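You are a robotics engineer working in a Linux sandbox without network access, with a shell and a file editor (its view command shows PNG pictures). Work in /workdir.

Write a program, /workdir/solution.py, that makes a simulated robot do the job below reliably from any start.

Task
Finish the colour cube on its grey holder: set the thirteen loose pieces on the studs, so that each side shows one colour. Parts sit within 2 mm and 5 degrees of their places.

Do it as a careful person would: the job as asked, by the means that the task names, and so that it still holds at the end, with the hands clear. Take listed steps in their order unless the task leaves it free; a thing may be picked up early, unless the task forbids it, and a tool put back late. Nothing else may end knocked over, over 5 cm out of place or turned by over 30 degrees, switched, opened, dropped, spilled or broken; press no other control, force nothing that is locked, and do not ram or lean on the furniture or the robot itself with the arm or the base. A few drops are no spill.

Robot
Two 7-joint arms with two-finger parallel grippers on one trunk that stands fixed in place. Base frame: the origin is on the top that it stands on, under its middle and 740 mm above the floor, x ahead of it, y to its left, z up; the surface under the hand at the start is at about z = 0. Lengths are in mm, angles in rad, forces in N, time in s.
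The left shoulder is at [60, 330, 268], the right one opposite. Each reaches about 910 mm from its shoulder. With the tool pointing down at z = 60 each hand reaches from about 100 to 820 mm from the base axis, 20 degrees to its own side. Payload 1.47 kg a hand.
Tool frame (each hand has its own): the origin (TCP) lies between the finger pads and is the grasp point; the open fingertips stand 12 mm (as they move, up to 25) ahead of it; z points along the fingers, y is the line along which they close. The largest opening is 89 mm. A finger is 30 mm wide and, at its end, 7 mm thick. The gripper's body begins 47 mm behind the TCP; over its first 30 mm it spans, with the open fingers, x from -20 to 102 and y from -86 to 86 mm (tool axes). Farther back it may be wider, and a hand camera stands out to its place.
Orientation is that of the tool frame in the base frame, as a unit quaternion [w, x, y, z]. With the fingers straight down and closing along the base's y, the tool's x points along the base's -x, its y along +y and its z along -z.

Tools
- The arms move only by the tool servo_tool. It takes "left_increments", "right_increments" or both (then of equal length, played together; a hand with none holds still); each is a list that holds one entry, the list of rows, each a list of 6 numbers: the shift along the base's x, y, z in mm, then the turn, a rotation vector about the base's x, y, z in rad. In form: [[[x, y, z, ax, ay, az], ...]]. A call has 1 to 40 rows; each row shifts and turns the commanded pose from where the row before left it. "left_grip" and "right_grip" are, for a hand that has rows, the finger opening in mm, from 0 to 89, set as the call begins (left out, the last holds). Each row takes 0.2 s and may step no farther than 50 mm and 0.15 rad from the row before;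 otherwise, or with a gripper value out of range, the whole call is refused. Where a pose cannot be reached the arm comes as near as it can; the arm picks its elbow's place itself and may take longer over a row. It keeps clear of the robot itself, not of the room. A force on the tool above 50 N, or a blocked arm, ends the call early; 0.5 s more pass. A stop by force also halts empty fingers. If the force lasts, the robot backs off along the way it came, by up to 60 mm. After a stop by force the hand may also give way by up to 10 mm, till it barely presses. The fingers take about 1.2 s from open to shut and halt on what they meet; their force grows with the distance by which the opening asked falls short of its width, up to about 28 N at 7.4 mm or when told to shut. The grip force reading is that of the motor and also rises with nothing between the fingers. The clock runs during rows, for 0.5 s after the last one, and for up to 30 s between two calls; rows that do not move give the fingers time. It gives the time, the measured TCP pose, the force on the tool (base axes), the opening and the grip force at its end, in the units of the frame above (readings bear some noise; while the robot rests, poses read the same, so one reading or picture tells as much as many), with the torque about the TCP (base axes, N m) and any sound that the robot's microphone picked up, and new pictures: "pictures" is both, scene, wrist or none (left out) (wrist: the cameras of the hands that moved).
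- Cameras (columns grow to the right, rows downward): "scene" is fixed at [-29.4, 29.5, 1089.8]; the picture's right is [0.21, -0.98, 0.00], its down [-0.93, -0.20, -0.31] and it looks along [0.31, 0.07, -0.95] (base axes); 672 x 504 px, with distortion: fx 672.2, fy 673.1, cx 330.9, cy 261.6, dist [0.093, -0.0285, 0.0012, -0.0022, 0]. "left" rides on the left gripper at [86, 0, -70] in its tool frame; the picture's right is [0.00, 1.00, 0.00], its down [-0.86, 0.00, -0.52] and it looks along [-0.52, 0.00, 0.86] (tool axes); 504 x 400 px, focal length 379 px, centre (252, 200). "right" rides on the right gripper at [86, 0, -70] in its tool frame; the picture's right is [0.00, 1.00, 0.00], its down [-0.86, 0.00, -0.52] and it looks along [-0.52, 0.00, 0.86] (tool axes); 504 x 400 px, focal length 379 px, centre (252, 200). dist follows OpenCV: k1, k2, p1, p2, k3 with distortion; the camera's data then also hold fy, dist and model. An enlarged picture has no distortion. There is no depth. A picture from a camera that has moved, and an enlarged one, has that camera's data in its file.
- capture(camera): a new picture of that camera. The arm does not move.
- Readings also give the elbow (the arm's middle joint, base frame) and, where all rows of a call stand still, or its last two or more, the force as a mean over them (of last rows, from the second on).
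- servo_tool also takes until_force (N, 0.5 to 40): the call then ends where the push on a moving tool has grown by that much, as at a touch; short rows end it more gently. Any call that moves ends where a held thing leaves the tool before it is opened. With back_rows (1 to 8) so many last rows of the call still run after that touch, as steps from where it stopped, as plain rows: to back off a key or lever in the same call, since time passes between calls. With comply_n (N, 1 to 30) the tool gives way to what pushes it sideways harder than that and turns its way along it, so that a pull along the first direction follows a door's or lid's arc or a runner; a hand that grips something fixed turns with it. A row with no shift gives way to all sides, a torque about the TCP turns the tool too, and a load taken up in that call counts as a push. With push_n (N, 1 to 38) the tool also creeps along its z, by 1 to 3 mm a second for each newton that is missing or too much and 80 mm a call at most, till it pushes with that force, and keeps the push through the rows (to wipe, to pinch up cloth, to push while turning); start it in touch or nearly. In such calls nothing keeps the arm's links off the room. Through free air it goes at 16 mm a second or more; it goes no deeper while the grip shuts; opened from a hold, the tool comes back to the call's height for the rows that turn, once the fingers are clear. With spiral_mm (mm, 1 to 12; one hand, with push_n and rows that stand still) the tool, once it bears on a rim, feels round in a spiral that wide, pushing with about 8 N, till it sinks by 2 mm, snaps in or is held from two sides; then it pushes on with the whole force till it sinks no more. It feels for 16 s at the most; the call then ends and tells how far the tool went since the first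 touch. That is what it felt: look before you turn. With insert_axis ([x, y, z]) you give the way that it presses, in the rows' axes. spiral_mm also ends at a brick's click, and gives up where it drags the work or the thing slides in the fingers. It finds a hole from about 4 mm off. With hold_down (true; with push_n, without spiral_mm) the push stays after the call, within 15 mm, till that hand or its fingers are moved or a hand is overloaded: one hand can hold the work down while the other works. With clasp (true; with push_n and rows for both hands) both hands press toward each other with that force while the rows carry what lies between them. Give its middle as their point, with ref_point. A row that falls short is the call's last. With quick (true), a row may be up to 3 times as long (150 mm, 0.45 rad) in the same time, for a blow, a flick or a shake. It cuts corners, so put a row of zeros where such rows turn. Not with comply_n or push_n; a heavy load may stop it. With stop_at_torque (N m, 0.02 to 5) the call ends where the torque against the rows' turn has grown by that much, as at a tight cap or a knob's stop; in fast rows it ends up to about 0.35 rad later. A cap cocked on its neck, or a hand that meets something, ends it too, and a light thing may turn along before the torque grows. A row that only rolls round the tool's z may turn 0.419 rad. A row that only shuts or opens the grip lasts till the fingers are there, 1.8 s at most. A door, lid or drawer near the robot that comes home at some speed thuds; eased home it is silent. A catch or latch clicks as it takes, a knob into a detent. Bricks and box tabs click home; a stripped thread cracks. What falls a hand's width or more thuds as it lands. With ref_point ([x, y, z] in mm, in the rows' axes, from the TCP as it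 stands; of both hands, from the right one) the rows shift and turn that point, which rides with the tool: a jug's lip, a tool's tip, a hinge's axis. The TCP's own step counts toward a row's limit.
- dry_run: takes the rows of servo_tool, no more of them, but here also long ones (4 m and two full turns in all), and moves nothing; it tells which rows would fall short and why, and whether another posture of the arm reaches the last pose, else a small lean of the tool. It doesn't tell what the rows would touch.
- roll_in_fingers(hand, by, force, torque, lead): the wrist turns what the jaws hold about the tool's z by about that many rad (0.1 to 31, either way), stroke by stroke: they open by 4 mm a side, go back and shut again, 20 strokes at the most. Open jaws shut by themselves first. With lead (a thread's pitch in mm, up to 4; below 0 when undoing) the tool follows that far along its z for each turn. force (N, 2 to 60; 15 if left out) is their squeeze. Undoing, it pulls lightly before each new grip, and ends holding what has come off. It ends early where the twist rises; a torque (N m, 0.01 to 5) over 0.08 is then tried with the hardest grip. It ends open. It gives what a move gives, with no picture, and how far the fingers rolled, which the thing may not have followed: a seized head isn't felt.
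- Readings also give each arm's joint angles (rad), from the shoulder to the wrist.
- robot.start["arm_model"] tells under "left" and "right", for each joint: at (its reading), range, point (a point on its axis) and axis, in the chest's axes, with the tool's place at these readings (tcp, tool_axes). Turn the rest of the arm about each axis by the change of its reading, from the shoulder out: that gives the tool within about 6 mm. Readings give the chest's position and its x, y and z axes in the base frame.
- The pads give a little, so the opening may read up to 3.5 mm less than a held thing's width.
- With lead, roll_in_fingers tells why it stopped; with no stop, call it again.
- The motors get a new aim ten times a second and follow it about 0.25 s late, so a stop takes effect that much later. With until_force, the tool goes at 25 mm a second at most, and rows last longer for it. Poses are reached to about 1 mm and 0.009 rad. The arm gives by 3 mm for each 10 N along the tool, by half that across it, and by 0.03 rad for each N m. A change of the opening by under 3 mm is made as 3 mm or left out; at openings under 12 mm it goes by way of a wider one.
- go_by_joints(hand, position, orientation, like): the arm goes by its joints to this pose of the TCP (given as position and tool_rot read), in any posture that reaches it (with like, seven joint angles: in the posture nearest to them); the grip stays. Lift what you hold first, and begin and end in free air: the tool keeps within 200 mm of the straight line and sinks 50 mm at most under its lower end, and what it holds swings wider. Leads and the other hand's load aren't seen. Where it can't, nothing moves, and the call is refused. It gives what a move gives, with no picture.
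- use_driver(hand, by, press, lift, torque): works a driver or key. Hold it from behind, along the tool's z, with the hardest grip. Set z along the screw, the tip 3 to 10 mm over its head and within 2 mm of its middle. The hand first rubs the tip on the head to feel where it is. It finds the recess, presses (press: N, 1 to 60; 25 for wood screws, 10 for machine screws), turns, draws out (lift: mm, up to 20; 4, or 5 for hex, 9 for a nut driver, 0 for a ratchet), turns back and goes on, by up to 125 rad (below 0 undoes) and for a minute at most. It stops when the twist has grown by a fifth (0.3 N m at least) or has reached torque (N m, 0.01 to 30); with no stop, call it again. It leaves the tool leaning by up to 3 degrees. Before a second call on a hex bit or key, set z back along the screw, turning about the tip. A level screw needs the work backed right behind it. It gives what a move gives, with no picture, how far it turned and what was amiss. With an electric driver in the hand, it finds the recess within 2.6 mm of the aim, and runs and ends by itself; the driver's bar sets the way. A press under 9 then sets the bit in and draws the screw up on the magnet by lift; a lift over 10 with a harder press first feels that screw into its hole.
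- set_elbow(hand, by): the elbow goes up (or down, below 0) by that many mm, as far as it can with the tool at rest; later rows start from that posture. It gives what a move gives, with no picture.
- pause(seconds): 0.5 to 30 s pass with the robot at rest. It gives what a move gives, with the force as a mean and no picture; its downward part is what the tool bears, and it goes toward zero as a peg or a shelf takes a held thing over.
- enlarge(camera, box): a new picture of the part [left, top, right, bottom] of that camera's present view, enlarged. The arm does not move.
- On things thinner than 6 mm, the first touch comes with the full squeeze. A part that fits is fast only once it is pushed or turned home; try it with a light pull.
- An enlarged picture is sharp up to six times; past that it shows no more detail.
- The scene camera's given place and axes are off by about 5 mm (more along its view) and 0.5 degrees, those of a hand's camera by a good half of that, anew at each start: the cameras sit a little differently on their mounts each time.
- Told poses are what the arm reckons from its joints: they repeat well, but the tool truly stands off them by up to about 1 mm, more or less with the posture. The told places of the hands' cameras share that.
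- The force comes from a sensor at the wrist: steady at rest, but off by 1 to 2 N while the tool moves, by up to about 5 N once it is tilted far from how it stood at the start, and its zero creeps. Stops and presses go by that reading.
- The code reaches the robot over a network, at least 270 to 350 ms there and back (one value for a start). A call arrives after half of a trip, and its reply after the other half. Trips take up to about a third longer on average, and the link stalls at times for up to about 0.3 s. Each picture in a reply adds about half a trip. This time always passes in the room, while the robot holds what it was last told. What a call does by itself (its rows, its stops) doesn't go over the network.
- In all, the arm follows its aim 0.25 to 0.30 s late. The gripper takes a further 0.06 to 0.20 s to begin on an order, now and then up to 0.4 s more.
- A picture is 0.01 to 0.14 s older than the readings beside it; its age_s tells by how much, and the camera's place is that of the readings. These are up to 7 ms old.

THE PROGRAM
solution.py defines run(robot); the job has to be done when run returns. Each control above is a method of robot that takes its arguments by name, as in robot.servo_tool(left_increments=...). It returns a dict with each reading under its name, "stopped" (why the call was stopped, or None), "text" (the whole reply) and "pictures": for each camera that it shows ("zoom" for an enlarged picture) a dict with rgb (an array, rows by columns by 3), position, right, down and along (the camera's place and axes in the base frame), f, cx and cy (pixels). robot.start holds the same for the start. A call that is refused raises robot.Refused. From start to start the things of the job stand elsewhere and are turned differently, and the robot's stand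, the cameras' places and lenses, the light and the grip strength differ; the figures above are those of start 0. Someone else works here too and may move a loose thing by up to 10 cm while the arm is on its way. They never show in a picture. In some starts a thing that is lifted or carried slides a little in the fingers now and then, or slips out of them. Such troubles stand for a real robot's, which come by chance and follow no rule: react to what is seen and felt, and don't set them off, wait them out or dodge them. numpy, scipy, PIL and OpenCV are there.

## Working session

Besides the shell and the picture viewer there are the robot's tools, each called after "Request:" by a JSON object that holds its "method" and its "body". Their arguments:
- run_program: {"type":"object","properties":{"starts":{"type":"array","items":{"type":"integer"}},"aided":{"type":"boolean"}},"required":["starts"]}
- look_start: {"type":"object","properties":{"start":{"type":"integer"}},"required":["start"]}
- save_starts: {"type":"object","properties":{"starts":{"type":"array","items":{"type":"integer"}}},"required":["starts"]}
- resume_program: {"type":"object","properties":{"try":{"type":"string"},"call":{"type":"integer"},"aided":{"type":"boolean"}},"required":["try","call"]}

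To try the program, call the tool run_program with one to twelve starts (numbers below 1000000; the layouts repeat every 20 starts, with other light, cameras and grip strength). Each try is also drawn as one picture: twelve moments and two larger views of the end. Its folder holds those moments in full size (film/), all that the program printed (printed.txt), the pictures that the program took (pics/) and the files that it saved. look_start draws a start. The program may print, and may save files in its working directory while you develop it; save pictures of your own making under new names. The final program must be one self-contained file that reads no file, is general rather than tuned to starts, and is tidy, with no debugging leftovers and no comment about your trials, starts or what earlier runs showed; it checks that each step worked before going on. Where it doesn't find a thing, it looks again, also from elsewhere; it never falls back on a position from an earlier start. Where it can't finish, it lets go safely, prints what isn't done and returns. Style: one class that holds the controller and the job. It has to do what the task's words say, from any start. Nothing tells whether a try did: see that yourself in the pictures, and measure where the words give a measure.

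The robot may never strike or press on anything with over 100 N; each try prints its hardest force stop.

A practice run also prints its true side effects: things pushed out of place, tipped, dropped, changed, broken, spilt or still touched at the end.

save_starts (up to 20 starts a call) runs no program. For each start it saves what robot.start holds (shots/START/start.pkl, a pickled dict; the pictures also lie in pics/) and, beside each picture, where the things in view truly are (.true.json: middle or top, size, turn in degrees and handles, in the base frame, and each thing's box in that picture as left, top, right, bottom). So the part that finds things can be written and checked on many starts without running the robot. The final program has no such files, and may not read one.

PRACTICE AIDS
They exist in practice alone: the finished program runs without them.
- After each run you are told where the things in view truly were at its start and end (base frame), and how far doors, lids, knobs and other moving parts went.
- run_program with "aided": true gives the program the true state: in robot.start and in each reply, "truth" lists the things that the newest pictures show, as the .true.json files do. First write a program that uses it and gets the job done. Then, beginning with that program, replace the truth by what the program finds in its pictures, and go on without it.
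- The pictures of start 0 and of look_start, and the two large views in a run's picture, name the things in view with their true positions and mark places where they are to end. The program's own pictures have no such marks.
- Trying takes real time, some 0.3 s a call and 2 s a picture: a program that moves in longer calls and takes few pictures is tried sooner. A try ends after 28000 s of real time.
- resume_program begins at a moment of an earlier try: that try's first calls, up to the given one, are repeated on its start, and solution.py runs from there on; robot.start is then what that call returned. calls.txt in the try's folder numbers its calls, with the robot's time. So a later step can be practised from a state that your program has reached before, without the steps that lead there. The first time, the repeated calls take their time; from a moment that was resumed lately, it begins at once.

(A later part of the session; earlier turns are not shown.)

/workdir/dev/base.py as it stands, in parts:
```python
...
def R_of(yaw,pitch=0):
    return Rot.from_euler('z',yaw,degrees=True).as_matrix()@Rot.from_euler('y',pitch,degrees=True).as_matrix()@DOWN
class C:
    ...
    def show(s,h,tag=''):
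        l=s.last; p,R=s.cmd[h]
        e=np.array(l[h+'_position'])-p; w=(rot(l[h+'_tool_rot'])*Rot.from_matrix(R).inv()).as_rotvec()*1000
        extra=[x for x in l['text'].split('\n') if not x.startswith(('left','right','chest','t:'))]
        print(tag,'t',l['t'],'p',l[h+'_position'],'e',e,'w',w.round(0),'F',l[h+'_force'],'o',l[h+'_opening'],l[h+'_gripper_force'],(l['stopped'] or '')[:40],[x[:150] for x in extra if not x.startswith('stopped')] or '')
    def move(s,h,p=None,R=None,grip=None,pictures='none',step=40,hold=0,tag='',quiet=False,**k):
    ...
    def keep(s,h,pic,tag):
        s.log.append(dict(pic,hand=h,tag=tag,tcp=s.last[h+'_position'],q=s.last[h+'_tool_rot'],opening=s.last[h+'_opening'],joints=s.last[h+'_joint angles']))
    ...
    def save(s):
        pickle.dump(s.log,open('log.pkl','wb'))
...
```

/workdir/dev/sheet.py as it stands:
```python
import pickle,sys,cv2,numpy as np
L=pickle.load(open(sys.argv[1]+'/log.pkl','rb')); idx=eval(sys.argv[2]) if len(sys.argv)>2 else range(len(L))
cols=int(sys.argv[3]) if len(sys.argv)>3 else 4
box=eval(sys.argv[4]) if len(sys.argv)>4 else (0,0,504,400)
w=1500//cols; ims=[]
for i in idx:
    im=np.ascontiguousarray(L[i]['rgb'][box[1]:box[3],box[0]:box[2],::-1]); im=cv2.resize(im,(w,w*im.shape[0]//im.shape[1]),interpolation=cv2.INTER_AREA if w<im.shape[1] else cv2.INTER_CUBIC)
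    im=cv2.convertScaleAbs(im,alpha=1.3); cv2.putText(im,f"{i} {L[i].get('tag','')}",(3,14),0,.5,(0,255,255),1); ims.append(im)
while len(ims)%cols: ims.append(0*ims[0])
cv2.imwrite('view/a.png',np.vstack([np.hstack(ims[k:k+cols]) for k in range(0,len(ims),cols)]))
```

```bash
cd /workdir; cut -c1-520 runs/005_start9/printed.txt | head -8; python3 -c "
import cv2,numpy as np,glob
f=sorted(glob.glob('runs/005_start9/film/*'))
cv2.imwrite('view/a.png',np.hstack([cv2.imread(f[4]),cv2.imread(f[-1])]))"
```

```text
 t 1.6 p [329.6, 169.9, 329.9] e [-0.4 -0.1 -0.1] w [-4. -4.  0.] F [0.2, -0.2, 0.2] o 88.8 0.0  
 t 4.7 p [330.4, -150.4, 300.5] e [ 0.4 -0.4  0.5] w [0. 0. 2.] F [0.2, -0.3, -0.1] o 88.8 0.0  
{'stopped': None, 'text': "right hand would fall short: row 1, 2 (row 1: the arm would meet the robot's body; short by 81.0 mm and 0.175 rad; another posture of the arm reaches the last pose)", 'right hand would fall short': "row 1, 2 (row 1: the arm would meet the robot's body; short by 81.0 mm and 0.175 rad; another posture of the arm reaches the last pose)", 'pictures': {}, 'dt': 0.6192319393157959}
[78, -68] 0 1.1 right hand would fall short: row 1, 2, 3, 4 (row 1: the arm would meet the robot's body; short by 17.0 mm and 0.0 rad; another posture of the arm reaches the last pose)
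[78, -68] -90 0.7 right hand would fall short: row 1, 2, 3, 4 (row 1: the arm would meet the robot's body; short by 106.0 mm and 0.611 rad; another posture of the arm reaches the last pose)
[78, -68] -180 0.9 right hand would fall short: row 1, 2, 3, 4 (row 1: the arm would meet the robot's body; short by 121.0 mm and 1.396 rad; another posture of the arm reaches the last pose)
[86, -163] 0 0.6 right hand would fall short: row 1, 2, 3, 4 (row 1: the arm would meet the robot's body; short by 17.0 mm and 0.0 rad; another posture of the arm reaches the last pose)
[86, -163] -90 0.4 right hand would fall short: row 1, 2, 3, 4 (row 1: the arm would meet the robot's body; short by 106.0 mm and 0.611 rad; another posture of the arm reaches the last pose)
```

View /workdir/view/a.png

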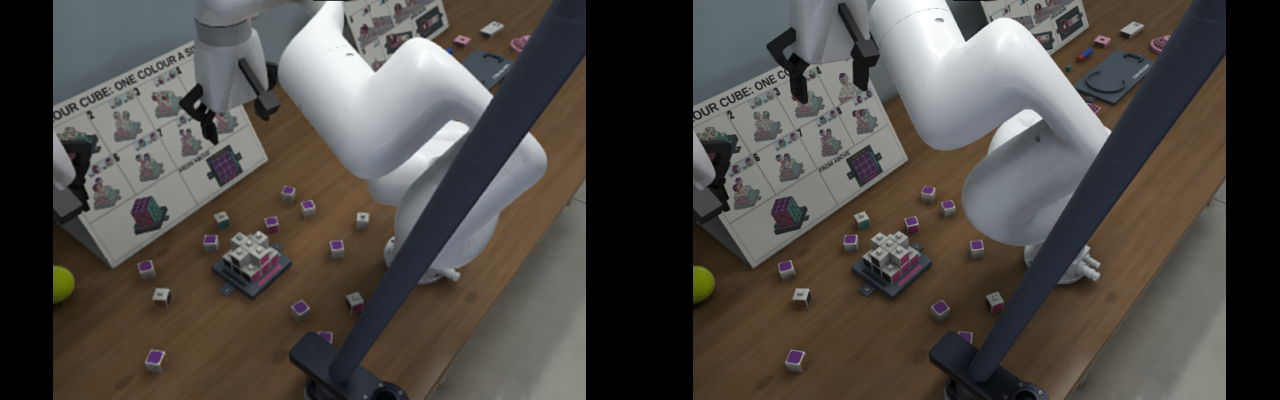

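```bash
cd /workdir; cat >> dev/base.py <<'EOF'
from scipy.optimize import least_squares
def fk(m,q):
    R=np.eye(3); t=np.zeros(3)
    for p,a,d in zip(m['point'],m['axis'],np.array(q)-m['at']):
        Q=Rot.from_rotvec(np.array(a)/np.linalg.norm(a)*d).as_matrix(); t=t+R@(np.array(p)-Q@p); R=R@Q
    return t+R@m['tcp']+[0,0,268.1],R@np.array(m['tool_axes']).T
def ik(m,h,p,R):
    s=1 if h=='right' else -1
    az=np.arctan2(p[1]+s*330,p[0]-60); yaw=np.arctan2(-R[0,1],R[1,1])
    q0=np.array([s*az,0,0,2.,0,1.,(s*(az-yaw))%(2*np.pi)-np.pi])
    def f(q):
        P,Q=fk(m,q); return np.r_[P-p,200*Rot.from_matrix(Q@R.T).as_rotvec(),50*q[2]]
    r=least_squares(f,q0); return r.x,r.cost
def joints(c,h,p,R,**k):
    q,cost=ik(c.r.start['arm_model'][h],h,np.array(p,float),R); x,y,z,w=Rot.from_matrix(R).as_quat()
    t=c.last['t']
    try:
        c.last=c.r.go_by_joints(hand=h,position=[float(v) for v in p],orientation=[w,x,y,z],like=[float(v) for v in q]); c.cmd[h]=(np.array(p,float),R)
        c.show(h,'J'); print('   want',q,round(cost,1),'got',c.last[h+'_joint angles'],'dt',round(c.last['t']-t,1)); return True
    except c.r.Refused as e: print('refused',p,q,e); return False
EOF
cat dev/base.py > solution.py; cat >> solution.py <<'EOF'
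def run(robot):
    c=C(robot)
    def dry(h,way):
        p0,R0=c.cmd[h]; rows=[]
        for p,R in way:
            rows.append(list(np.r_[np.array(p)-p0,Rot.from_matrix(R@R0.T).as_rotvec()])); p0,R0=np.array(p,float),R
        return robot.dry_run(**{h+'_increments':[rows]})
    def mv(h,p,R,**k):
        c.move(h,p,R,**k); print('    ',c.last[h+'_joint angles'],ik(robot.start['arm_model'][h],h,np.array(p,float),R)[0])
    print(robot.start['left_joint angles'],robot.start['right_joint angles'])
    joints(c,'left',[330,150,330],R_of(45))
    h='right'
    joints(c,h,[330,-150,300],R_of(-30))
    r=dry(h,[([300,-100,150],R_of(-20)),([300,-100,43],R_of(-20))]); print(r)
    for p in ([78,-68],[86,-163],[103,25],[194,-336]):
        for yaw in (0,-90,-135,-180,-270):
            r=dry(h,[([300,-130,200],R_of(yaw/2)),([260,-130,150],R_of(yaw)),([*p,150],R_of(yaw)),([*p,43],R_of(yaw))]); print(p,yaw,r['text'][22:300])
    mv(h,[300,-150,300],R_of(-90),pictures='wrist')
    mv(h,[260,-120,300],R_of(-180),pictures='wrist')
    mv(h,[260,-120,300],R_of(-230),pictures='wrist')
    mv(h,[300,-150,250],R_of(-270,-45),pictures='wrist')
    mv(h,[300,-100,200],R_of(-220,-30),pictures='wrist')
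    mv(h,[300,-100,150],R_of(-120),pictures='wrist')
    mv(h,[400,-400,150],R_of(-120))
    mv(h,[400,-100,150],R_of(-20))
    mv(h,[300,-150,300],R_of(-120))
    joints(c,h,[330,-450,300],R_of(-120))
    h='left'
    mv(h,[300,-100,300],R_of(90),pictures='wrist')
    mv(h,[300,-100,200],R_of(120,-40),pictures='wrist')
    mv(h,[300,-100,200],R_of(200,-20),pictures='wrist')
    mv(h,[300,-100,200],R_of(-80+360,-50),pictures='wrist')
    c.save()
EOF
```

```text
(no output)
```

Request:
{"method": "run_program", "body": {"starts": [9]}}

```text
start 9: the program ran to its end; ended at 59 s after 37 calls; force stops 0; side effects: none; picture: runs/006_start9/film.png
truly, at the start (base frame, mm): studded piece middle [359.0, 45.0, 17.0], turned 36.0 degrees; studded piece middle [194.0, -336.0, 17.0], turned -58.0 degrees; studded piece middle [417.0, -154.0, 17.0], turned 158.0 degrees; studded piece middle [86.0, -163.0, 17.0], turned -118.0 degrees; plain piece middle [364.0, -299.0, 12.0], turned 111.0 degrees; edge piece middle [268.0, 130.0, 12.0], turned 119.0 degrees; edge piece middle [431.0, 23.0, 12.0], turned 62.0 degrees; edge piece middle [302.0, -292.0, 12.0], turned 149.0 degrees; edge piece middle [149.0, -88.0, 12.0], turned -13.0 degrees; corner piece middle [388.0, -98.0, 12.0], turned -140.0 degrees; corner piece middle [78.0, -68.0, 12.0], turned -56.0 degrees; corner piece middle [188.0, -242.0, 12.0], turned 47.0 degrees; corner piece middle [329.0, -209.0, 12.0], turned -124.0 degrees; tennis ball middle [514.0, 151.0, 33.0], turned 118.0 degrees; cube leaflet middle [583.0, -155.0, 133.0], turned -91.0 degrees
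truly, at the end (base frame, mm): studded piece middle [359.0, 45.0, 17.0], turned 36.0 degrees; studded piece middle [194.0, -336.0, 17.0], turned -58.0 degrees; studded piece middle [417.0, -154.0, 17.0], turned 158.0 degrees; studded piece middle [86.0, -163.0, 17.0], turned -118.0 degrees; plain piece middle [364.0, -299.0, 12.0], turned 111.0 degrees; edge piece middle [268.0, 130.0, 12.0], turned 119.0 degrees; edge piece middle [431.0, 23.0, 12.0], turned 62.0 degrees; edge piece middle [302.0, -292.0, 12.0], turned 149.0 degrees; edge piece middle [149.0, -88.0, 12.0], turned -13.0 degrees; corner piece middle [388.0, -98.0, 12.0], turned -140.0 degrees; corner piece middle [78.0, -68.0, 12.0], turned -56.0 degrees; corner piece middle [188.0, -242.0, 12.0], turned 47.0 degrees; corner piece middle [329.0, -209.0, 12.0], turned -124.0 degrees; cube leaflet middle [583.0, -155.0, 133.0], turned -91.0 degrees; tennis ball middle [514.0, 151.0, 33.0], turned 118.0 degrees; fan motor middle [369.0, -690.0, 11.0], turned -90.0 degrees
] o 88.8 0.1  
     [0.033, -0.805, 0.541, 2.388, 0.379, 1.487, 0.398] [ 0.81 -0.65  0.    2.41 -0.    1.39  0.81]
 t 24.1 p [259.9, -120.2, 300.0] e [-0.1 -0.2  0. ] w [-4. -0. -3.] F [0.1, 0.1, -0.3] o 88.8 0.0  
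     [-0.202, -0.922, 0.665, 2.37, 0.51, 1.573, 1.117] [ 0.81 -0.65 -0.    2.41 -0.    1.39  1.68]
 t 26.8 p [300.1, -150.4, 250.9] e [ 0.1 -0.4  0.9] w [-2.  2.  2.] F [0.2, -1.0, -0.1] o 88.8 0.1  
     [-0.318, -0.852, 0.319, 2.773, 1.026, 1.449, 1.178] [ 0.11 -0.81  0.    2.81  0.85  1.2   1.33]
 t 29.3 p [299.9, -100.1, 201.0] e [-0.1 -0.1  1. ] w [ 3. -2.  2.] F [1.0, -0.3, 0.6] o 88.8 0.0  
     [-0.194, -0.349, 0.593, 2.431, 0.656, 1.358, 0.78] [ 0.46 -0.29 -0.    2.45  0.5   1.25  0.92]
 t 33.0 p [300.1, -101.1, 151.4] e [ 0.1 -1.1  1.4] w [4. 0. 2.] F [0.2, -0.1, -0.1] o 88.8 0.2  
     [0.119, -0.45, 0.634, 2.63, 0.337, 0.909, -0.559] [ 0.76 -0.36  0.    2.64 -0.    0.86 -0.28]
 t 36.5 p [400.4, -400.0, 151.2] e [0.4 0.  1.2] w [4. 0. 0.] F [0.4, 0.0, 0.0] o 88.8 0.0  
     [-0.262, -0.305, 0.058, 2.588, 0.028, 0.86, -1.272] [-0.2  -0.31 -0.    2.59 -0.    0.85 -1.25]
 t 40.1 p [400.2, -99.4, 151.3] e [0.2 0.6 1.3] w [ 0.  0. -3.] F [0.2, 0.2, 0.0] o 88.8 0.1  
     [0.297, -0.096, 0.295, 2.379, 0.037, 0.855, -2.224] [ 0.59 -0.09 -0.    2.38 -0.    0.85 -2.2 ]
 t 44.5 p [300.6, -149.6, 300.9] e [0.6 0.4 0.9] w [1. 5. 2.] F [0.3, -0.1, -0.3] o 88.8 0.0  
     [0.031, -0.696, 0.445, 2.365, 0.284, 1.433, -0.709] [ 0.64 -0.62  0.    2.38 -0.    1.38 -0.4 ]
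J t 47.2 p [330.3, -449.9, 299.9] e [ 0.3  0.1 -0.1] w [ 2.  1. -3.] F [-0.1, 0.1, 0.0] o 88.8 0.0  
   want [-0.42 -0.63 -0.    2.4  -0.    1.38 -1.47] 0.0 got [-0.422, -0.632, 0.003, 2.393, 0.003, 1.382, -1.464] dt 2.7
 t 49.5 p [300.6, -100.5, 300.1] e [ 0.6 -0.5  0.1] w [1. 1. 3.] F [0.1, -0.7, 0.2] o 88.8 0.1  
     [0.651, 0.054, 0.421, 1.775, -0.023, 1.321, -0.49] [ 1.06  0.04  0.    1.78  0.    1.31 -0.51]
 t 52.0 p [300.4, -99.6, 199.8] e [ 0.4  0.4 -0.2] w [-2. -2. -2.] F [-0.1, 0.5, -0.4] o 88.8 0.0  
     [0.874, 0.791, 0.328, 1.035, -0.155, 2.042, 0.126] [1.06 0.77 0.   1.03 0.01 2.03 0.01]
 t 55.3 p [299.9, -99.9, 200.1] e [-0.1  0.1  0.1] w [-2. -0.  0.] F [0.8, -0.9, 0.2] o 88.8 0.2  
     [0.744, 0.176, 0.187, 1.922, 0.328, 1.169, 1.129] [0.92 0.18 0.   1.92 0.36 1.18 1.11]
 t 58.6 p [299.9, -99.4, 200.3] e [-0.1  0.6  0.3] w [-1.  0.  0.] F [0.4, -0.3, -0.2] o 88.8 0.0  
     [0.81, -0.152, 0.272, 2.492, 1.785, 0.274, 1.173] [ 1.09 -0.14  0.    2.48  1.78  0.24  1.15]
```

```bash
cd /workdir; cut -c1-260 runs/006_start9/printed.txt | head -29 | sed 's/the arm would meet/meet/; s/no clear posture reaches the last pose from here/NO/; s/another posture of the arm reaches the last pose/OTHER/; s/about the base axes//'; python3 dev/sheet.py runs/006_start9 "[0,1,2,3,4,5,6,7,8,9]" 4
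```

```text
[0.567, -0.131, 0.147, 2.026, 0.019, 1.243, -2.435] [-1.025, -0.541, 0.693, 2.29, 0.349, 1.302, 2.639]
J t 1.7 p [329.6, 150.0, 330.5] e [-0.4  0.   0.5] w [2. 1. 0.] F [-0.1, -0.1, -0.3] o 88.8 0.0  
   want [ 0.59 -0.53  0.    2.24  0.    1.43 -1.77] 0.0 got [0.592, -0.525, -0.002, 2.234, -0.003, 1.433, -1.766] dt 1.7
J t 8.0 p [329.9, -149.9, 300.2] e [-0.1  0.1  0.2] w [-1. -4. -0.] F [0.2, 0.0, -0.1] o 88.8 0.0  
   want [ 0.59 -0.53  0.    2.32 -0.    1.35 -2.03] 0.0 got [0.571, -0.532, 0.016, 2.327, 0.005, 1.346, -2.037] dt 6.3
{'stopped': None, 'text': 'every row is in reach', 'every row is in reach': '', 'pictures': {}}
[78, -68] 0 
[78, -68] -90 
[78, -68] -135 short: row 4 (row 4: meet the robot's body; short by 18.0 mm and 0.0 rad; NO; it does with the tool turned by [0.367, 0.367, 0.0] rad )
[78, -68] -180 
[78, -68] -270 
[86, -163] 0 short: row 4 (row 4: joint 4 at its end (1 is at the shoulder); short by 12.0 mm and 0.0 rad; OTHER)
[86, -163] -90 short: row 4 (row 4: joint 4 at its end (1 is at the shoulder); short by 12.0 mm and 0.0 rad; OTHER)
[86, -163] -135 short: row 4 (row 4: joint 4 at its end (1 is at the shoulder); short by 12.0 mm and 0.0 rad; OTHER)
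[86, -163] -180 short: row 4 (row 4: joint 4 at its end (1 is at the shoulder); short by 12.0 mm and 0.0 rad; OTHER)
[86, -163] -270 short: row 4 (row 4: meet the robot's body; short by 94.0 mm and 0.0 rad; NO; it does with the tool turned by [-0.192, -0.192, 0.0] rad )
[103, 25] 0 short: row 4 (row 4: meet the robot's body; short by 49.0 mm and 0.0 rad; NO; it does with the tool turned by [-0.262, 0.0, 0.0] rad )
[103, 25] -90 short: row 4 (row 4: meet the robot's body; short by 18.0 mm and 0.0 rad; NO; it does with the tool turned by [0.0, 0.524, 0.0] rad )
[103, 25] -135 
[103, 25] -180 
[103, 25] -270 short: row 4 (row 4: meet the robot's body; short by 18.0 mm and 0.0 rad; NO; it does with the tool turned by [-0.367, 0.367, 0.0] rad )
[194, -336] 0 short: row 3, 4 (row 3: meet the robot's body; short by 57.0 mm and 0.0 rad; NO; it does with the tool turned by [0.0, 0.524, 0.0] rad )
[194, -336] -90 short: row 3, 4 (row 3: meet the robot's body; short by 41.0 mm and 0.0 rad; NO)
[194, -336] -135 short: row 4 (row 4: joint 2, 4 at its end (1 is at the shoulder); short by 61.0 mm and 0.0 rad; OTHER)
[194, -336] -180 short: row 4 (row 4: joint 2, 4 at its end (1 is at the shoulder); short by 61.0 mm and 0.0 rad; OTHER)
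[194, -336] -270 short: row 3, 4 (row 3: meet the robot's body; short by 37.0 mm and 0.0 rad; NO)
 t 18.1 p [299.9, -149.9, 299.4] e [-0.1  0.1 -0.6] w [-1. -1. -3.] F [0.4, -0.2, 0.1] o 88.8 0.0  
     [0.361, -0.635, 0.213, 2.384, 0.126, 1.384, -1.058] [ 0.64 -0.62 -0.    2.38 -0.    1.38 -0.93]
 t 21.6 p [259.5, -120.3, 300.5] e [-0.5 -0.3  0.5] w [-2. -4. -4.] F [0.1, -0.1, -0.1] o 88.8 0.1  
```

View /workdir/view/a.png

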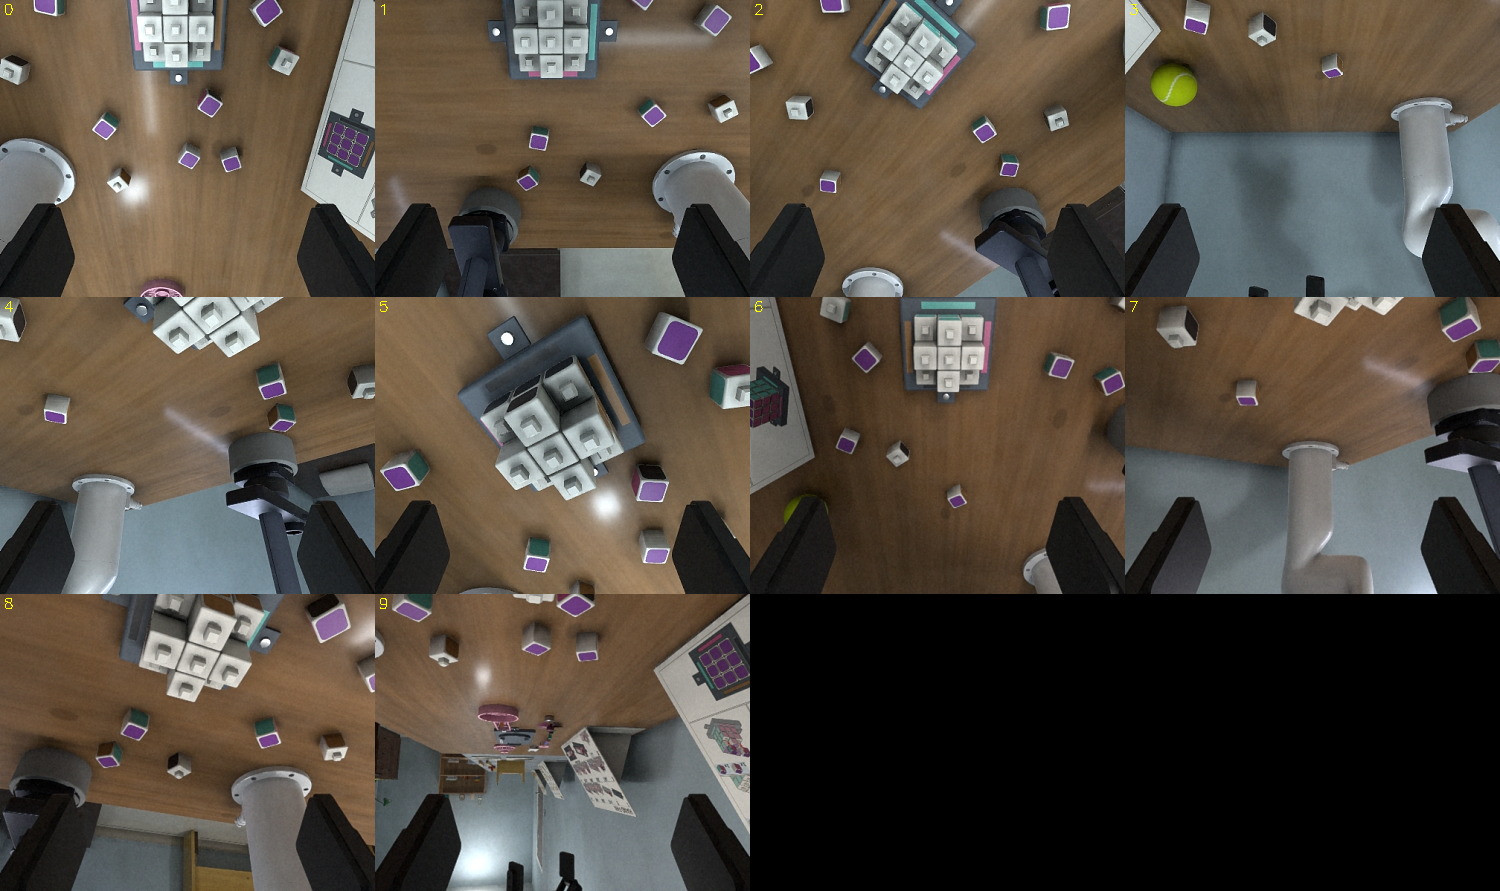

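```bash
cd /workdir; cat > /tmp/m.py <<'EOF'
import pickle,cv2,numpy as np
np.set_printoptions(precision=1,suppress=True)
L=pickle.load(open('runs/006_start9/log.pkl','rb'))
def ray(l,u,v): return l['right']*(u-l['cx'])/l['f']+l['down']*(v-l['cy'])/l['f']+l['along']
def gz(l,u,v,z=0): d=ray(l,u,v); return l['position']+d*(z-l['position'][2])/d[2]
s=504/375
print('wall',gz(L[3],(1300-1125)*s,132*s),gz(L[3],(1172-1125)*s,132*s),gz(L[7],(1200-1125)*s,(449-297)*s))
cv2.imwrite('view/a.png',np.hstack([cv2.resize(L[k]['rgb'][::-1,::-1,::-1],None,fx=1.45,fy=1.45,interpolation=2) for k in (7,4)]))
def proj(l,P):
    q=(np.array(P,float)-l['position'])@np.array([l['right'],l['down'],l['along']]).T; return np.array([504-(l['cx']+l['f']*q[0]/q[2]),400-(l['cy']+l['f']*q[1]/q[2])])*1.45
im=cv2.imread('view/a.png'); J=.592
for r in (0,60,90,120):
    p=proj(L[7],[60+r*np.sin(J),330+r*np.cos(J),268]); cv2.circle(im,tuple(int(v) for v in p),3,(0,0,255),-1)
for P in ([0,0,0],[50,0,0],[50,0,50],[50,0,100],[90,0,100],[50,0,150],[90,0,150],[0,0,150]):
    p=proj(L[4],P)+[731,0]; cv2.circle(im,tuple(int(v) for v in p),3,(0,0,255),-1); cv2.putText(im,str(P),tuple(int(v) for v in p),0,.4,(0,255,255))
cv2.imwrite('view/a.png',im)
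EOF
python3 /tmp/m.py
```

```text
wall [333.7 502.2   0. ] [694.8 499.    0. ] [275.8 448.7   0. ]
```

View /workdir/view/a.png

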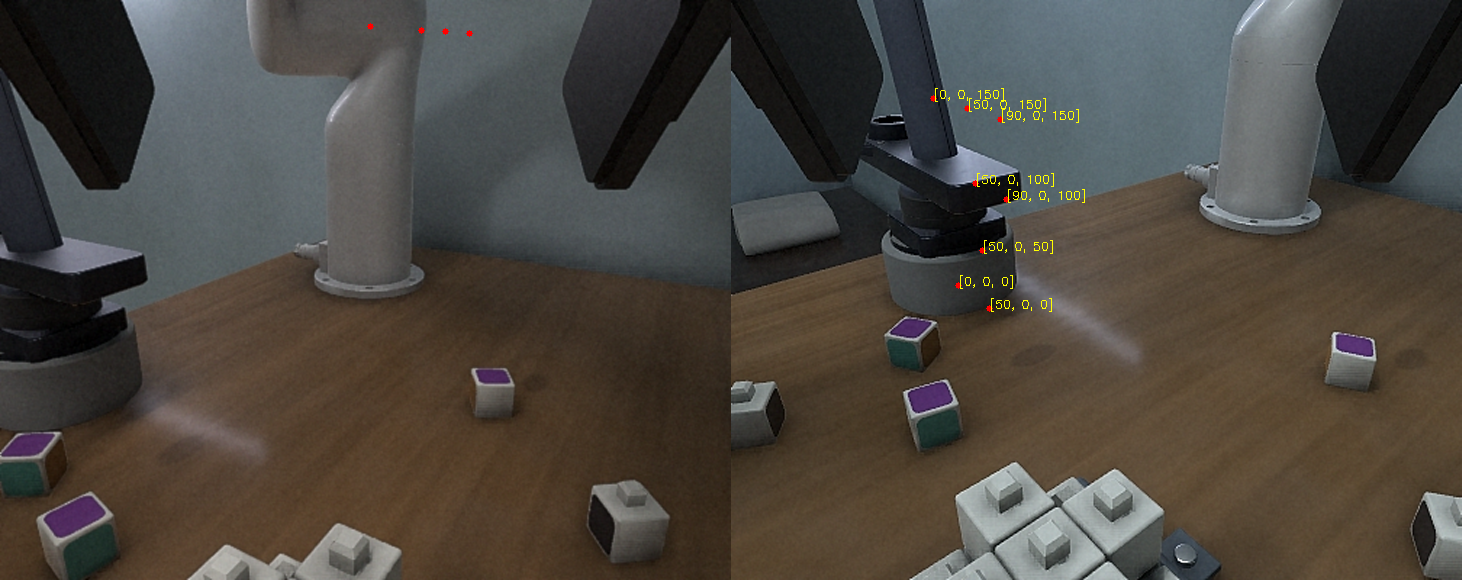

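```bash
cd /workdir; cat dev/base.py > solution.py; cat >> solution.py <<'EOF'
def proj(l,P):
    q=(np.array(P,float)-l['position'])@np.array([l['right'],l['down'],l['along']]).T; return np.array([l['cx']+l['f']*q[0]/q[2],l['cy']+l['f']*q[1]/q[2]]),q[2]
def run(robot):
    c=C(robot); c.show=lambda *a:None
    T=[t for t in robot.start['truth'] if 'piece' in t['name']]
    lf=[t for t in robot.start['truth'] if 'leaf' in t['name']][0]
    cx,cy=lf['centre'][0]-294,lf['centre'][1]
    def shot(h,tag):
        c.last=robot.pause(seconds=.5); r=robot.capture(camera=h); c.keep(h,r['pictures'][h],tag); c.log[-1]['truth']=r.get('truth'); return r
    def zoom(h,r,P,size,tag):
        l=r['pictures'][h]; uv,d=proj(l,P); w=max(84,size*l['f']/d*1.26); hh=w/1.26
        if not(20<uv[0]<484 and 20<uv[1]<290): return False
        a=np.clip(uv[0]-w/2,0,504-w); b=np.clip(uv[1]-hh/2,0,400-hh)
        c.zoom(h,[a,b,a+w,b+hh],tag); c.log[-1]['truth']=r.get('truth'); c.log[-1]['aim']=P; return True
    def park(h): joints(c,h,[380,260 if cy<-40 else cy+300,380] if h=='left' else [380,-420,380],R_of(270 if h=='left' else -270))
    park('left'); h='right'
    joints(c,h,[394,-30,400],R_of(-180)); shot(h,'overview')
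    for h,s in (('right',-1),('left',1)):
        if h=='left': park('right')
        views=[([cx,cy+s*60,300],s*90),([cx+140,cy+s*200,300],s*180),([cx+30,cy+s*300,300],s*270)]
        for p,yaw in views:
            if joints(c,h,p,R_of(yaw)):
                r=shot(h,'survey'); n=0
                for t in r['truth']:
                    if 'piece' in t['name'] and n<4: n+=zoom(h,r,t['centre'],70,'piece')
        joints(c,h,[cx,cy,250],R_of(s*270))
        for k in (3,2,1,0):
            R=R_of(s*90*k); c.move(h,np.array([cx,cy,135])+R@[49,0,0],R,quiet=True); r=shot(h,'cube')
        side=[t for t in T if (t['centre'][1]-cy)*s>60 and np.hypot(t['centre'][0]-60,t['centre'][1]-s*330)>250 and t['centre'][0]<cx+130]
        pick=[t for t in side if 'stud' in t['name']][:1]+[t for t in side if 'stud' not in t['name']][:1]
        c.move(h,[cx,cy,200],R_of(s*90),quiet=True)
        for t in pick:
            g=(t['yaw']+45)%90-45+s*90; p=np.array(t['centre'][:2])
            c.move(h,[*p,200],R_of(g),grip=40,quiet=True)
            c.move(h,[*p,85],quiet=True); r=shot(h,'pre'); zoom(h,r,[*p,14],60,'prez')
            c.move(h,[*p,41],step=10,quiet=True); c.move(h,grip=10,hold=4,quiet=True)
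            c.move(h,[*p,90],step=20,quiet=True); r=shot(h,'held'); c.zoom(h,[176,195,328,315],'heldz')
            c.move(h,[cx,cy,140+25],R_of(s*90),step=20,quiet=True); c.move(h,[cx,cy,140],quiet=True); r=shot(h,'held2'); c.zoom(h,[176,195,328,315],'held2z')
            c.move(h,[*p,140],R_of(g,10),quiet=True); c.move(h,grip=60,hold=5,quiet=True); c.move(h,[*p,160],R_of(g),quiet=True)
            r=shot(h,'dropped'); zoom(h,r,[*p,14],110,'dropz')
            print([(x['name'],x['centre'],x['yaw'],x['tilt']) for x in r['truth'] if 'piece' in x['name'] and np.hypot(*(x['centre'][:2]-p))<45],p,t['yaw'],c.log[-4]['opening'])
        c.move(h,c.cmd[h][0]*[1,1,0]+[0,0,300],grip=89,quiet=True)
    c.save()
EOF
sed -i "s/c.show(h,'J'); print('   want'.*; return True/return True/" solution.py
```

```text
(no output)
```

Request:
{"method": "run_program", "body": {"starts": [2,6,13,17], "aided": true}}

```text
start 2: the program ran to its end; ended at 227 s after 165 calls; force stops 0; side effects: none; picture: runs/007_start2/film.png
truly, at the start (base frame, mm): studded piece middle [270.0, 166.0, 17.0], turned 25.0 degrees; studded piece middle [259.0, -233.0, 17.0], turned -124.0 degrees; studded piece middle [303.0, -115.0, 17.0], turned 92.0 degrees; studded piece middle [201.0, 267.0, 17.0], turned 14.0 degrees; plain piece middle [269.0, -160.0, 12.0], turned 6.0 degrees; edge piece middle [424.0, 19.0, 12.0], turned -84.0 degrees; edge piece middle [345.0, 189.0, 12.0], turned 26.0 degrees; edge piece middle [129.0, -90.0, 12.0], turned -94.0 degrees; edge piece middle [419.0, 209.0, 12.0], turned -166.0 degrees; corner piece middle [404.0, 109.0, 12.0], turned -10.0 degrees; corner piece middle [246.0, 382.0, 12.0], turned -35.0 degrees; corner piece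 middle [128.0, 135.0, 12.0], turned -88.0 degrees; corner piece middle [54.0, 135.0, 12.0], turned 64.0 degrees; cube leaflet middle [583.0, 40.0, 133.0], turned -90.0 degrees; tennis ball middle [444.0, 365.0, 33.0], turned 98.0 degrees
truly, at the end (base frame, mm): studded piece middle [289.0, 167.0, 12.0], turned 1.0 degrees; studded piece middle [259.0, -233.0, 17.0], turned -124.0 degrees; studded piece middle [311.0, -204.0, 17.0], turned 95.0 degrees; studded piece middle [201.0, 267.0, 17.0], turned 14.0 degrees; plain piece middle [264.0, -158.0, 12.0], turned 12.0 degrees; edge piece middle [425.0, 17.0, 12.0], turned -83.0 degrees; edge piece middle [385.0, 26.0, 12.0], turned 56.0 degrees; edge piece middle [129.0, -90.0, 12.0], turned -94.0 degrees; edge piece middle [419.0, 209.0, 12.0], turned -166.0 degrees; corner piece middle [412.0, 106.0, 12.0], turned 15.0 degrees; corner piece middle [246.0, 382.0, 12.0], turned -35.0 degrees; corner piece middle [128.0, 135.0, 12.0], turned -88.0 degrees; corner piece middle [54.0, 135.0, 12.0], turned 64.0 degrees; tennis ball middle [444.0, 365.0, 33.0], turned 98.0 degrees; cube leaflet middle [583.0, 40.0, 133.0], turned -90.0 degrees; fan shell middle [247.0, -560.0, 11.0], turned -87.0 degrees
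[] [ 303. -115.] 92.0 10.1
[('plain piece', [264.0, -158.0, 12.0], 12.0, 0)] [ 269. -160.] 6.0 24.5
[('studded piece', [289.0, 167.0, 12.0], 1.0, 90)] [270. 166.] 25.0 24.5
[] [345. 189.] 26.0 24.5

start 6: the program ran to its end; ended at 224 s after 165 calls; force stops 0; side effects: none; picture: runs/007_start6/film.png
truly, at the start (base frame, mm): studded piece middle [483.0, 397.0, 17.0], turned -161.0 degrees; studded piece middle [391.0, -275.0, 17.0], turned 106.0 degrees; studded piece middle [488.0, -84.0, 17.0], turned 50.0 degrees; studded piece middle [446.0, 222.0, 17.0], turned 179.0 degrees; plain piece middle [391.0, -124.0, 12.0], turned 161.0 degrees; edge piece middle [393.0, 221.0, 12.0], turned 25.0 degrees; edge piece middle [343.0, -53.0, 12.0], turned -90.0 degrees; edge piece middle [312.0, 226.0, 12.0], turned -84.0 degrees; edge piece middle [403.0, 284.0, 12.0], turned -50.0 degrees; corner piece middle [391.0, -13.0, 12.0], turned 49.0 degrees; corner piece middle [489.0, 321.0, 12.0], turned -50.0 degrees; corner piece middle [255.0, -145.0, 12.0], turned 109.0 degrees; corner piece middle [325.0, -104.0, 12.0], turned -132.0 degrees; cube leaflet middle [633.0, 90.0, 133.0], turned -90.0 degrees; tennis ball middle [575.0, 383.0, 33.0], turned 102.0 degrees
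truly, at the end (base frame, mm): studded piece middle [483.0, 397.0, 17.0], turned -161.0 degrees; studded piece middle [330.0, -158.0, 12.0], turned -127.0 degrees; studded piece middle [488.0, -84.0, 17.0], turned 50.0 degrees; studded piece middle [425.0, 207.0, 12.0], turned -135.0 degrees; plain piece middle [366.0, -218.0, 12.0], turned 165.0 degrees; edge piece middle [396.0, 225.0, 12.0], turned 24.0 degrees; edge piece middle [343.0, -53.0, 12.0], turned -90.0 degrees; edge piece middle [312.0, 226.0, 12.0], turned -84.0 degrees; edge piece middle [403.0, 284.0, 12.0], turned -50.0 degrees; corner piece middle [391.0, -13.0, 12.0], turned 49.0 degrees; corner piece middle [489.0, 321.0, 12.0], turned -50.0 degrees; corner piece middle [255.0, -145.0, 12.0], turned 109.0 degrees; corner piece middle [325.0, -104.0, 12.0], turned -132.0 degrees; cube leaflet middle [633.0, 90.0, 133.0], turned -90.0 degrees; tennis ball middle [575.0, 383.0, 33.0], turned 102.0 degrees; fan shell middle [297.0, -510.0, 11.0], turned -87.0 degrees
[] [ 391. -275.] 106.0 24.3
[] [ 391. -124.] 161.0 10.5
[('studded piece', [427.0, 212.0, 12.0], -134.0, 90)] [446. 222.] 179.0 24.3
[('studded piece', [425.0, 207.0, 12.0], -135.0, 90), ('edge piece', [396.0, 225.0, 12.0], 24.0, 0)] [393. 221.] 25.0 10.0

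start 13: the program ran to its end; ended at 201 s after 143 calls; force stops 0; side effects: none; picture: runs/007_start13/film.png
truly, at the start (base frame, mm): studded piece middle [451.0, 269.0, 17.0], turned -118.0 degrees; studded piece middle [226.0, 52.0, 17.0], turned 9.0 degrees; studded piece middle [212.0, -203.0, 17.0], turned 155.0 degrees; studded piece middle [417.0, 52.0, 17.0], turned 143.0 degrees; plain piece middle [452.0, -97.0, 12.0], turned -161.0 degrees; edge piece middle [427.0, 114.0, 12.0], turned 172.0 degrees; edge piece middle [477.0, 2.0, 12.0], turned -10.0 degrees; edge piece middle [146.0, -215.0, 12.0], turned 166.0 degrees; edge piece middle [373.0, -232.0, 12.0], turned 17.0 degrees; corner piece middle [389.0, -393.0, 12.0], turned -101.0 degrees; corner piece middle [176.0, 145.0, 12.0], turned -169.0 degrees; corner piece middle [271.0, -164.0, 12.0], turned -10.0 degrees; corner piece middle [347.0, 80.0, 12.0], turned 16.0 degrees; tennis ball middle [583.0, 214.0, 33.0], turned 99.0 degrees; cube leaflet middle [633.0, -60.0, 133.0], turned -90.0 degrees
truly, at the end (base frame, mm): studded piece middle [379.0, 168.0, 12.0], turned 178.0 degrees; studded piece middle [226.0, 52.0, 17.0], turned 9.0 degrees; studded piece middle [212.0, -203.0, 17.0], turned 155.0 degrees; studded piece middle [416.0, 49.0, 17.0], turned 144.0 degrees; plain piece middle [452.0, -97.0, 12.0], turned -161.0 degrees; edge piece middle [423.0, 80.0, 12.0], turned -13.0 degrees; edge piece middle [477.0, 2.0, 12.0], turned -10.0 degrees; edge piece middle [146.0, -215.0, 12.0], turned 166.0 degrees; edge piece middle [327.0, -219.0, 12.0], turned 41.0 degrees; corner piece middle [389.0, -393.0, 12.0], turned -101.0 degrees; corner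 piece middle [176.0, 145.0, 12.0], turned -169.0 degrees; corner piece middle [271.0, -164.0, 12.0], turned -10.0 degrees; corner piece middle [347.0, 80.0, 12.0], turned 16.0 degrees; tennis ball middle [583.0, 214.0, 33.0], turned 99.0 degrees; cube leaflet middle [633.0, -60.0, 133.0], turned -90.0 degrees
[] [ 373. -232.] 17.0 24.4
[] [451. 269.] -118.0 24.4
[('edge piece', [423.0, 80.0, 12.0], -13.0, 90)] [427. 114.] 172.0 24.4

start 17: the program ran to its end; ended at 221 s after 165 calls; force stops 0; side effects: none; picture: runs/007_start17/film.png
truly, at the start (base frame, mm): studded piece middle [421.0, 113.0, 17.0], turned 88.0 degrees; studded piece middle [366.0, -350.0, 17.0], turned -49.0 degrees; studded piece middle [402.0, -165.0, 17.0], turned 124.0 degrees; studded piece middle [141.0, -81.0, 17.0], turned -178.0 degrees; plain piece middle [248.0, -61.0, 12.0], turned -86.0 degrees; edge piece middle [300.0, 237.0, 12.0], turned -179.0 degrees; edge piece middle [367.0, -286.0, 12.0], turned 16.0 degrees; edge piece middle [270.0, -218.0, 12.0], turned 116.0 degrees; edge piece middle [227.0, 201.0, 12.0], turned 98.0 degrees; corner piece middle [217.0, -362.0, 12.0], turned 60.0 degrees; corner piece middle [292.0, 83.0, 12.0], turned 31.0 degrees; corner piece middle [158.0, -231.0, 12.0], turned 28.0 degrees; corner piece middle [454.0, 213.0, 12.0], turned 22.0 degrees; cube leaflet middle [621.0, -44.0, 133.0], turned -87.0 degrees
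truly, at the end (base frame, mm): studded piece middle [503.0, 93.0, 12.0], turned -3.0 degrees; studded piece middle [359.0, -344.0, 17.0], turned -53.0 degrees; studded piece middle [402.0, -165.0, 17.0], turned 124.0 degrees; studded piece middle [141.0, -81.0, 17.0], turned -178.0 degrees; plain piece middle [248.0, -61.0, 12.0], turned -86.0 degrees; edge piece middle [294.0, 224.0, 12.0], turned -168.0 degrees; edge piece middle [329.0, -184.0, 12.0], turned 171.0 degrees; edge piece middle [270.0, -218.0, 12.0], turned 116.0 degrees; edge piece middle [227.0, 201.0, 12.0], turned 98.0 degrees; corner piece middle [217.0, -362.0, 12.0], turned 60.0 degrees; corner piece middle [292.0, 83.0, 12.0], turned 31.0 degrees; corner piece middle [158.0, -231.0, 12.0], turned 28.0 degrees; corner piece middle [454.0, 213.0, 12.0], turned 22.0 degrees; tennis ball middle [546.0, 284.0, 33.0], turned 64.0 degrees; fan shell middle [297.0, -660.0, 11.0], turned -87.0 degrees
[('studded piece', [359.0, -344.0, 17.0], -53.0, 0)] [ 366. -350.] -49.0 24.4
[] [ 367. -286.] 16.0 24.4
[] [421. 113.] 88.0 24.4
[('edge piece', [294.0, 224.0, 12.0], -168.0, 0)] [300. 237.] -179.0 24.4
```

```bash
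cd /workdir; ls runs; ls -l --time-style=full-iso runs/*/log.pkl
```

```text
002_start0
003_start0
004_start0
005_start9
006_start9
007_start13
007_start17
007_start2
007_start6
-rw-r--r-- 1 agent agent  9684419 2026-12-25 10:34:45.384900401 +0000 runs/003_start0/log.pkl
-rw-r--r-- 1 agent agent 13922684 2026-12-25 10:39:04.320909865 +0000 runs/004_start0/log.pkl
-rw-r--r-- 1 agent agent  4842785 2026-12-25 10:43:41.064919980 +0000 runs/005_start9/log.pkl
-rw-r--r-- 1 agent agent  6053445 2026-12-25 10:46:21.316925837 +0000 runs/006_start9/log.pkl
-rw-r--r-- 1 agent agent 38190216 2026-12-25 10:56:57.976949106 +0000 runs/007_start13/log.pkl
-rw-r--r-- 1 agent agent 43042844 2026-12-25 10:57:26.984950167 +0000 runs/007_start17/log.pkl
-rw-r--r-- 1 agent agent 43044415 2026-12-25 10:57:23.252950030 +0000 runs/007_start2/log.pkl
-rw-r--r-- 1 agent agent 43041590 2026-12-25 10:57:10.044949547 +0000 runs/007_start6/log.pkl
```

```bash
cd /workdir; cat > dev/multi.py <<'EOF'
import pickle,sys,cv2,numpy as np,glob
ims=[]; tags=sys.argv[2].split(','); cols=int(sys.argv[3]); w=1500//cols; n=int(sys.argv[4]) if len(sys.argv)>4 else 99
for f in sorted(glob.glob(sys.argv[1]+'/log.pkl')):
    L=pickle.load(open(f,'rb')); k=0
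    for i,l in enumerate(L):
        if l['tag'] in tags and k<n:
            k+=1; im=cv2.resize(np.ascontiguousarray(l['rgb'][...,::-1]),(w,w*400//504),interpolation=cv2.INTER_AREA); cv2.putText(im,f"{f.split('/')[1][9:]}:{i}",(3,14),0,.5,(0,255,255),1); ims.append(im)
while len(ims)%cols: ims.append(0*ims[0])
cv2.imwrite('view/a.png',np.vstack([np.hstack(ims[k:k+cols]) for k in range(0,len(ims),cols)]))
EOF
python3 dev/multi.py 'runs/007*' heldz,held2z,dropz 9
```

```text
(no output)
```

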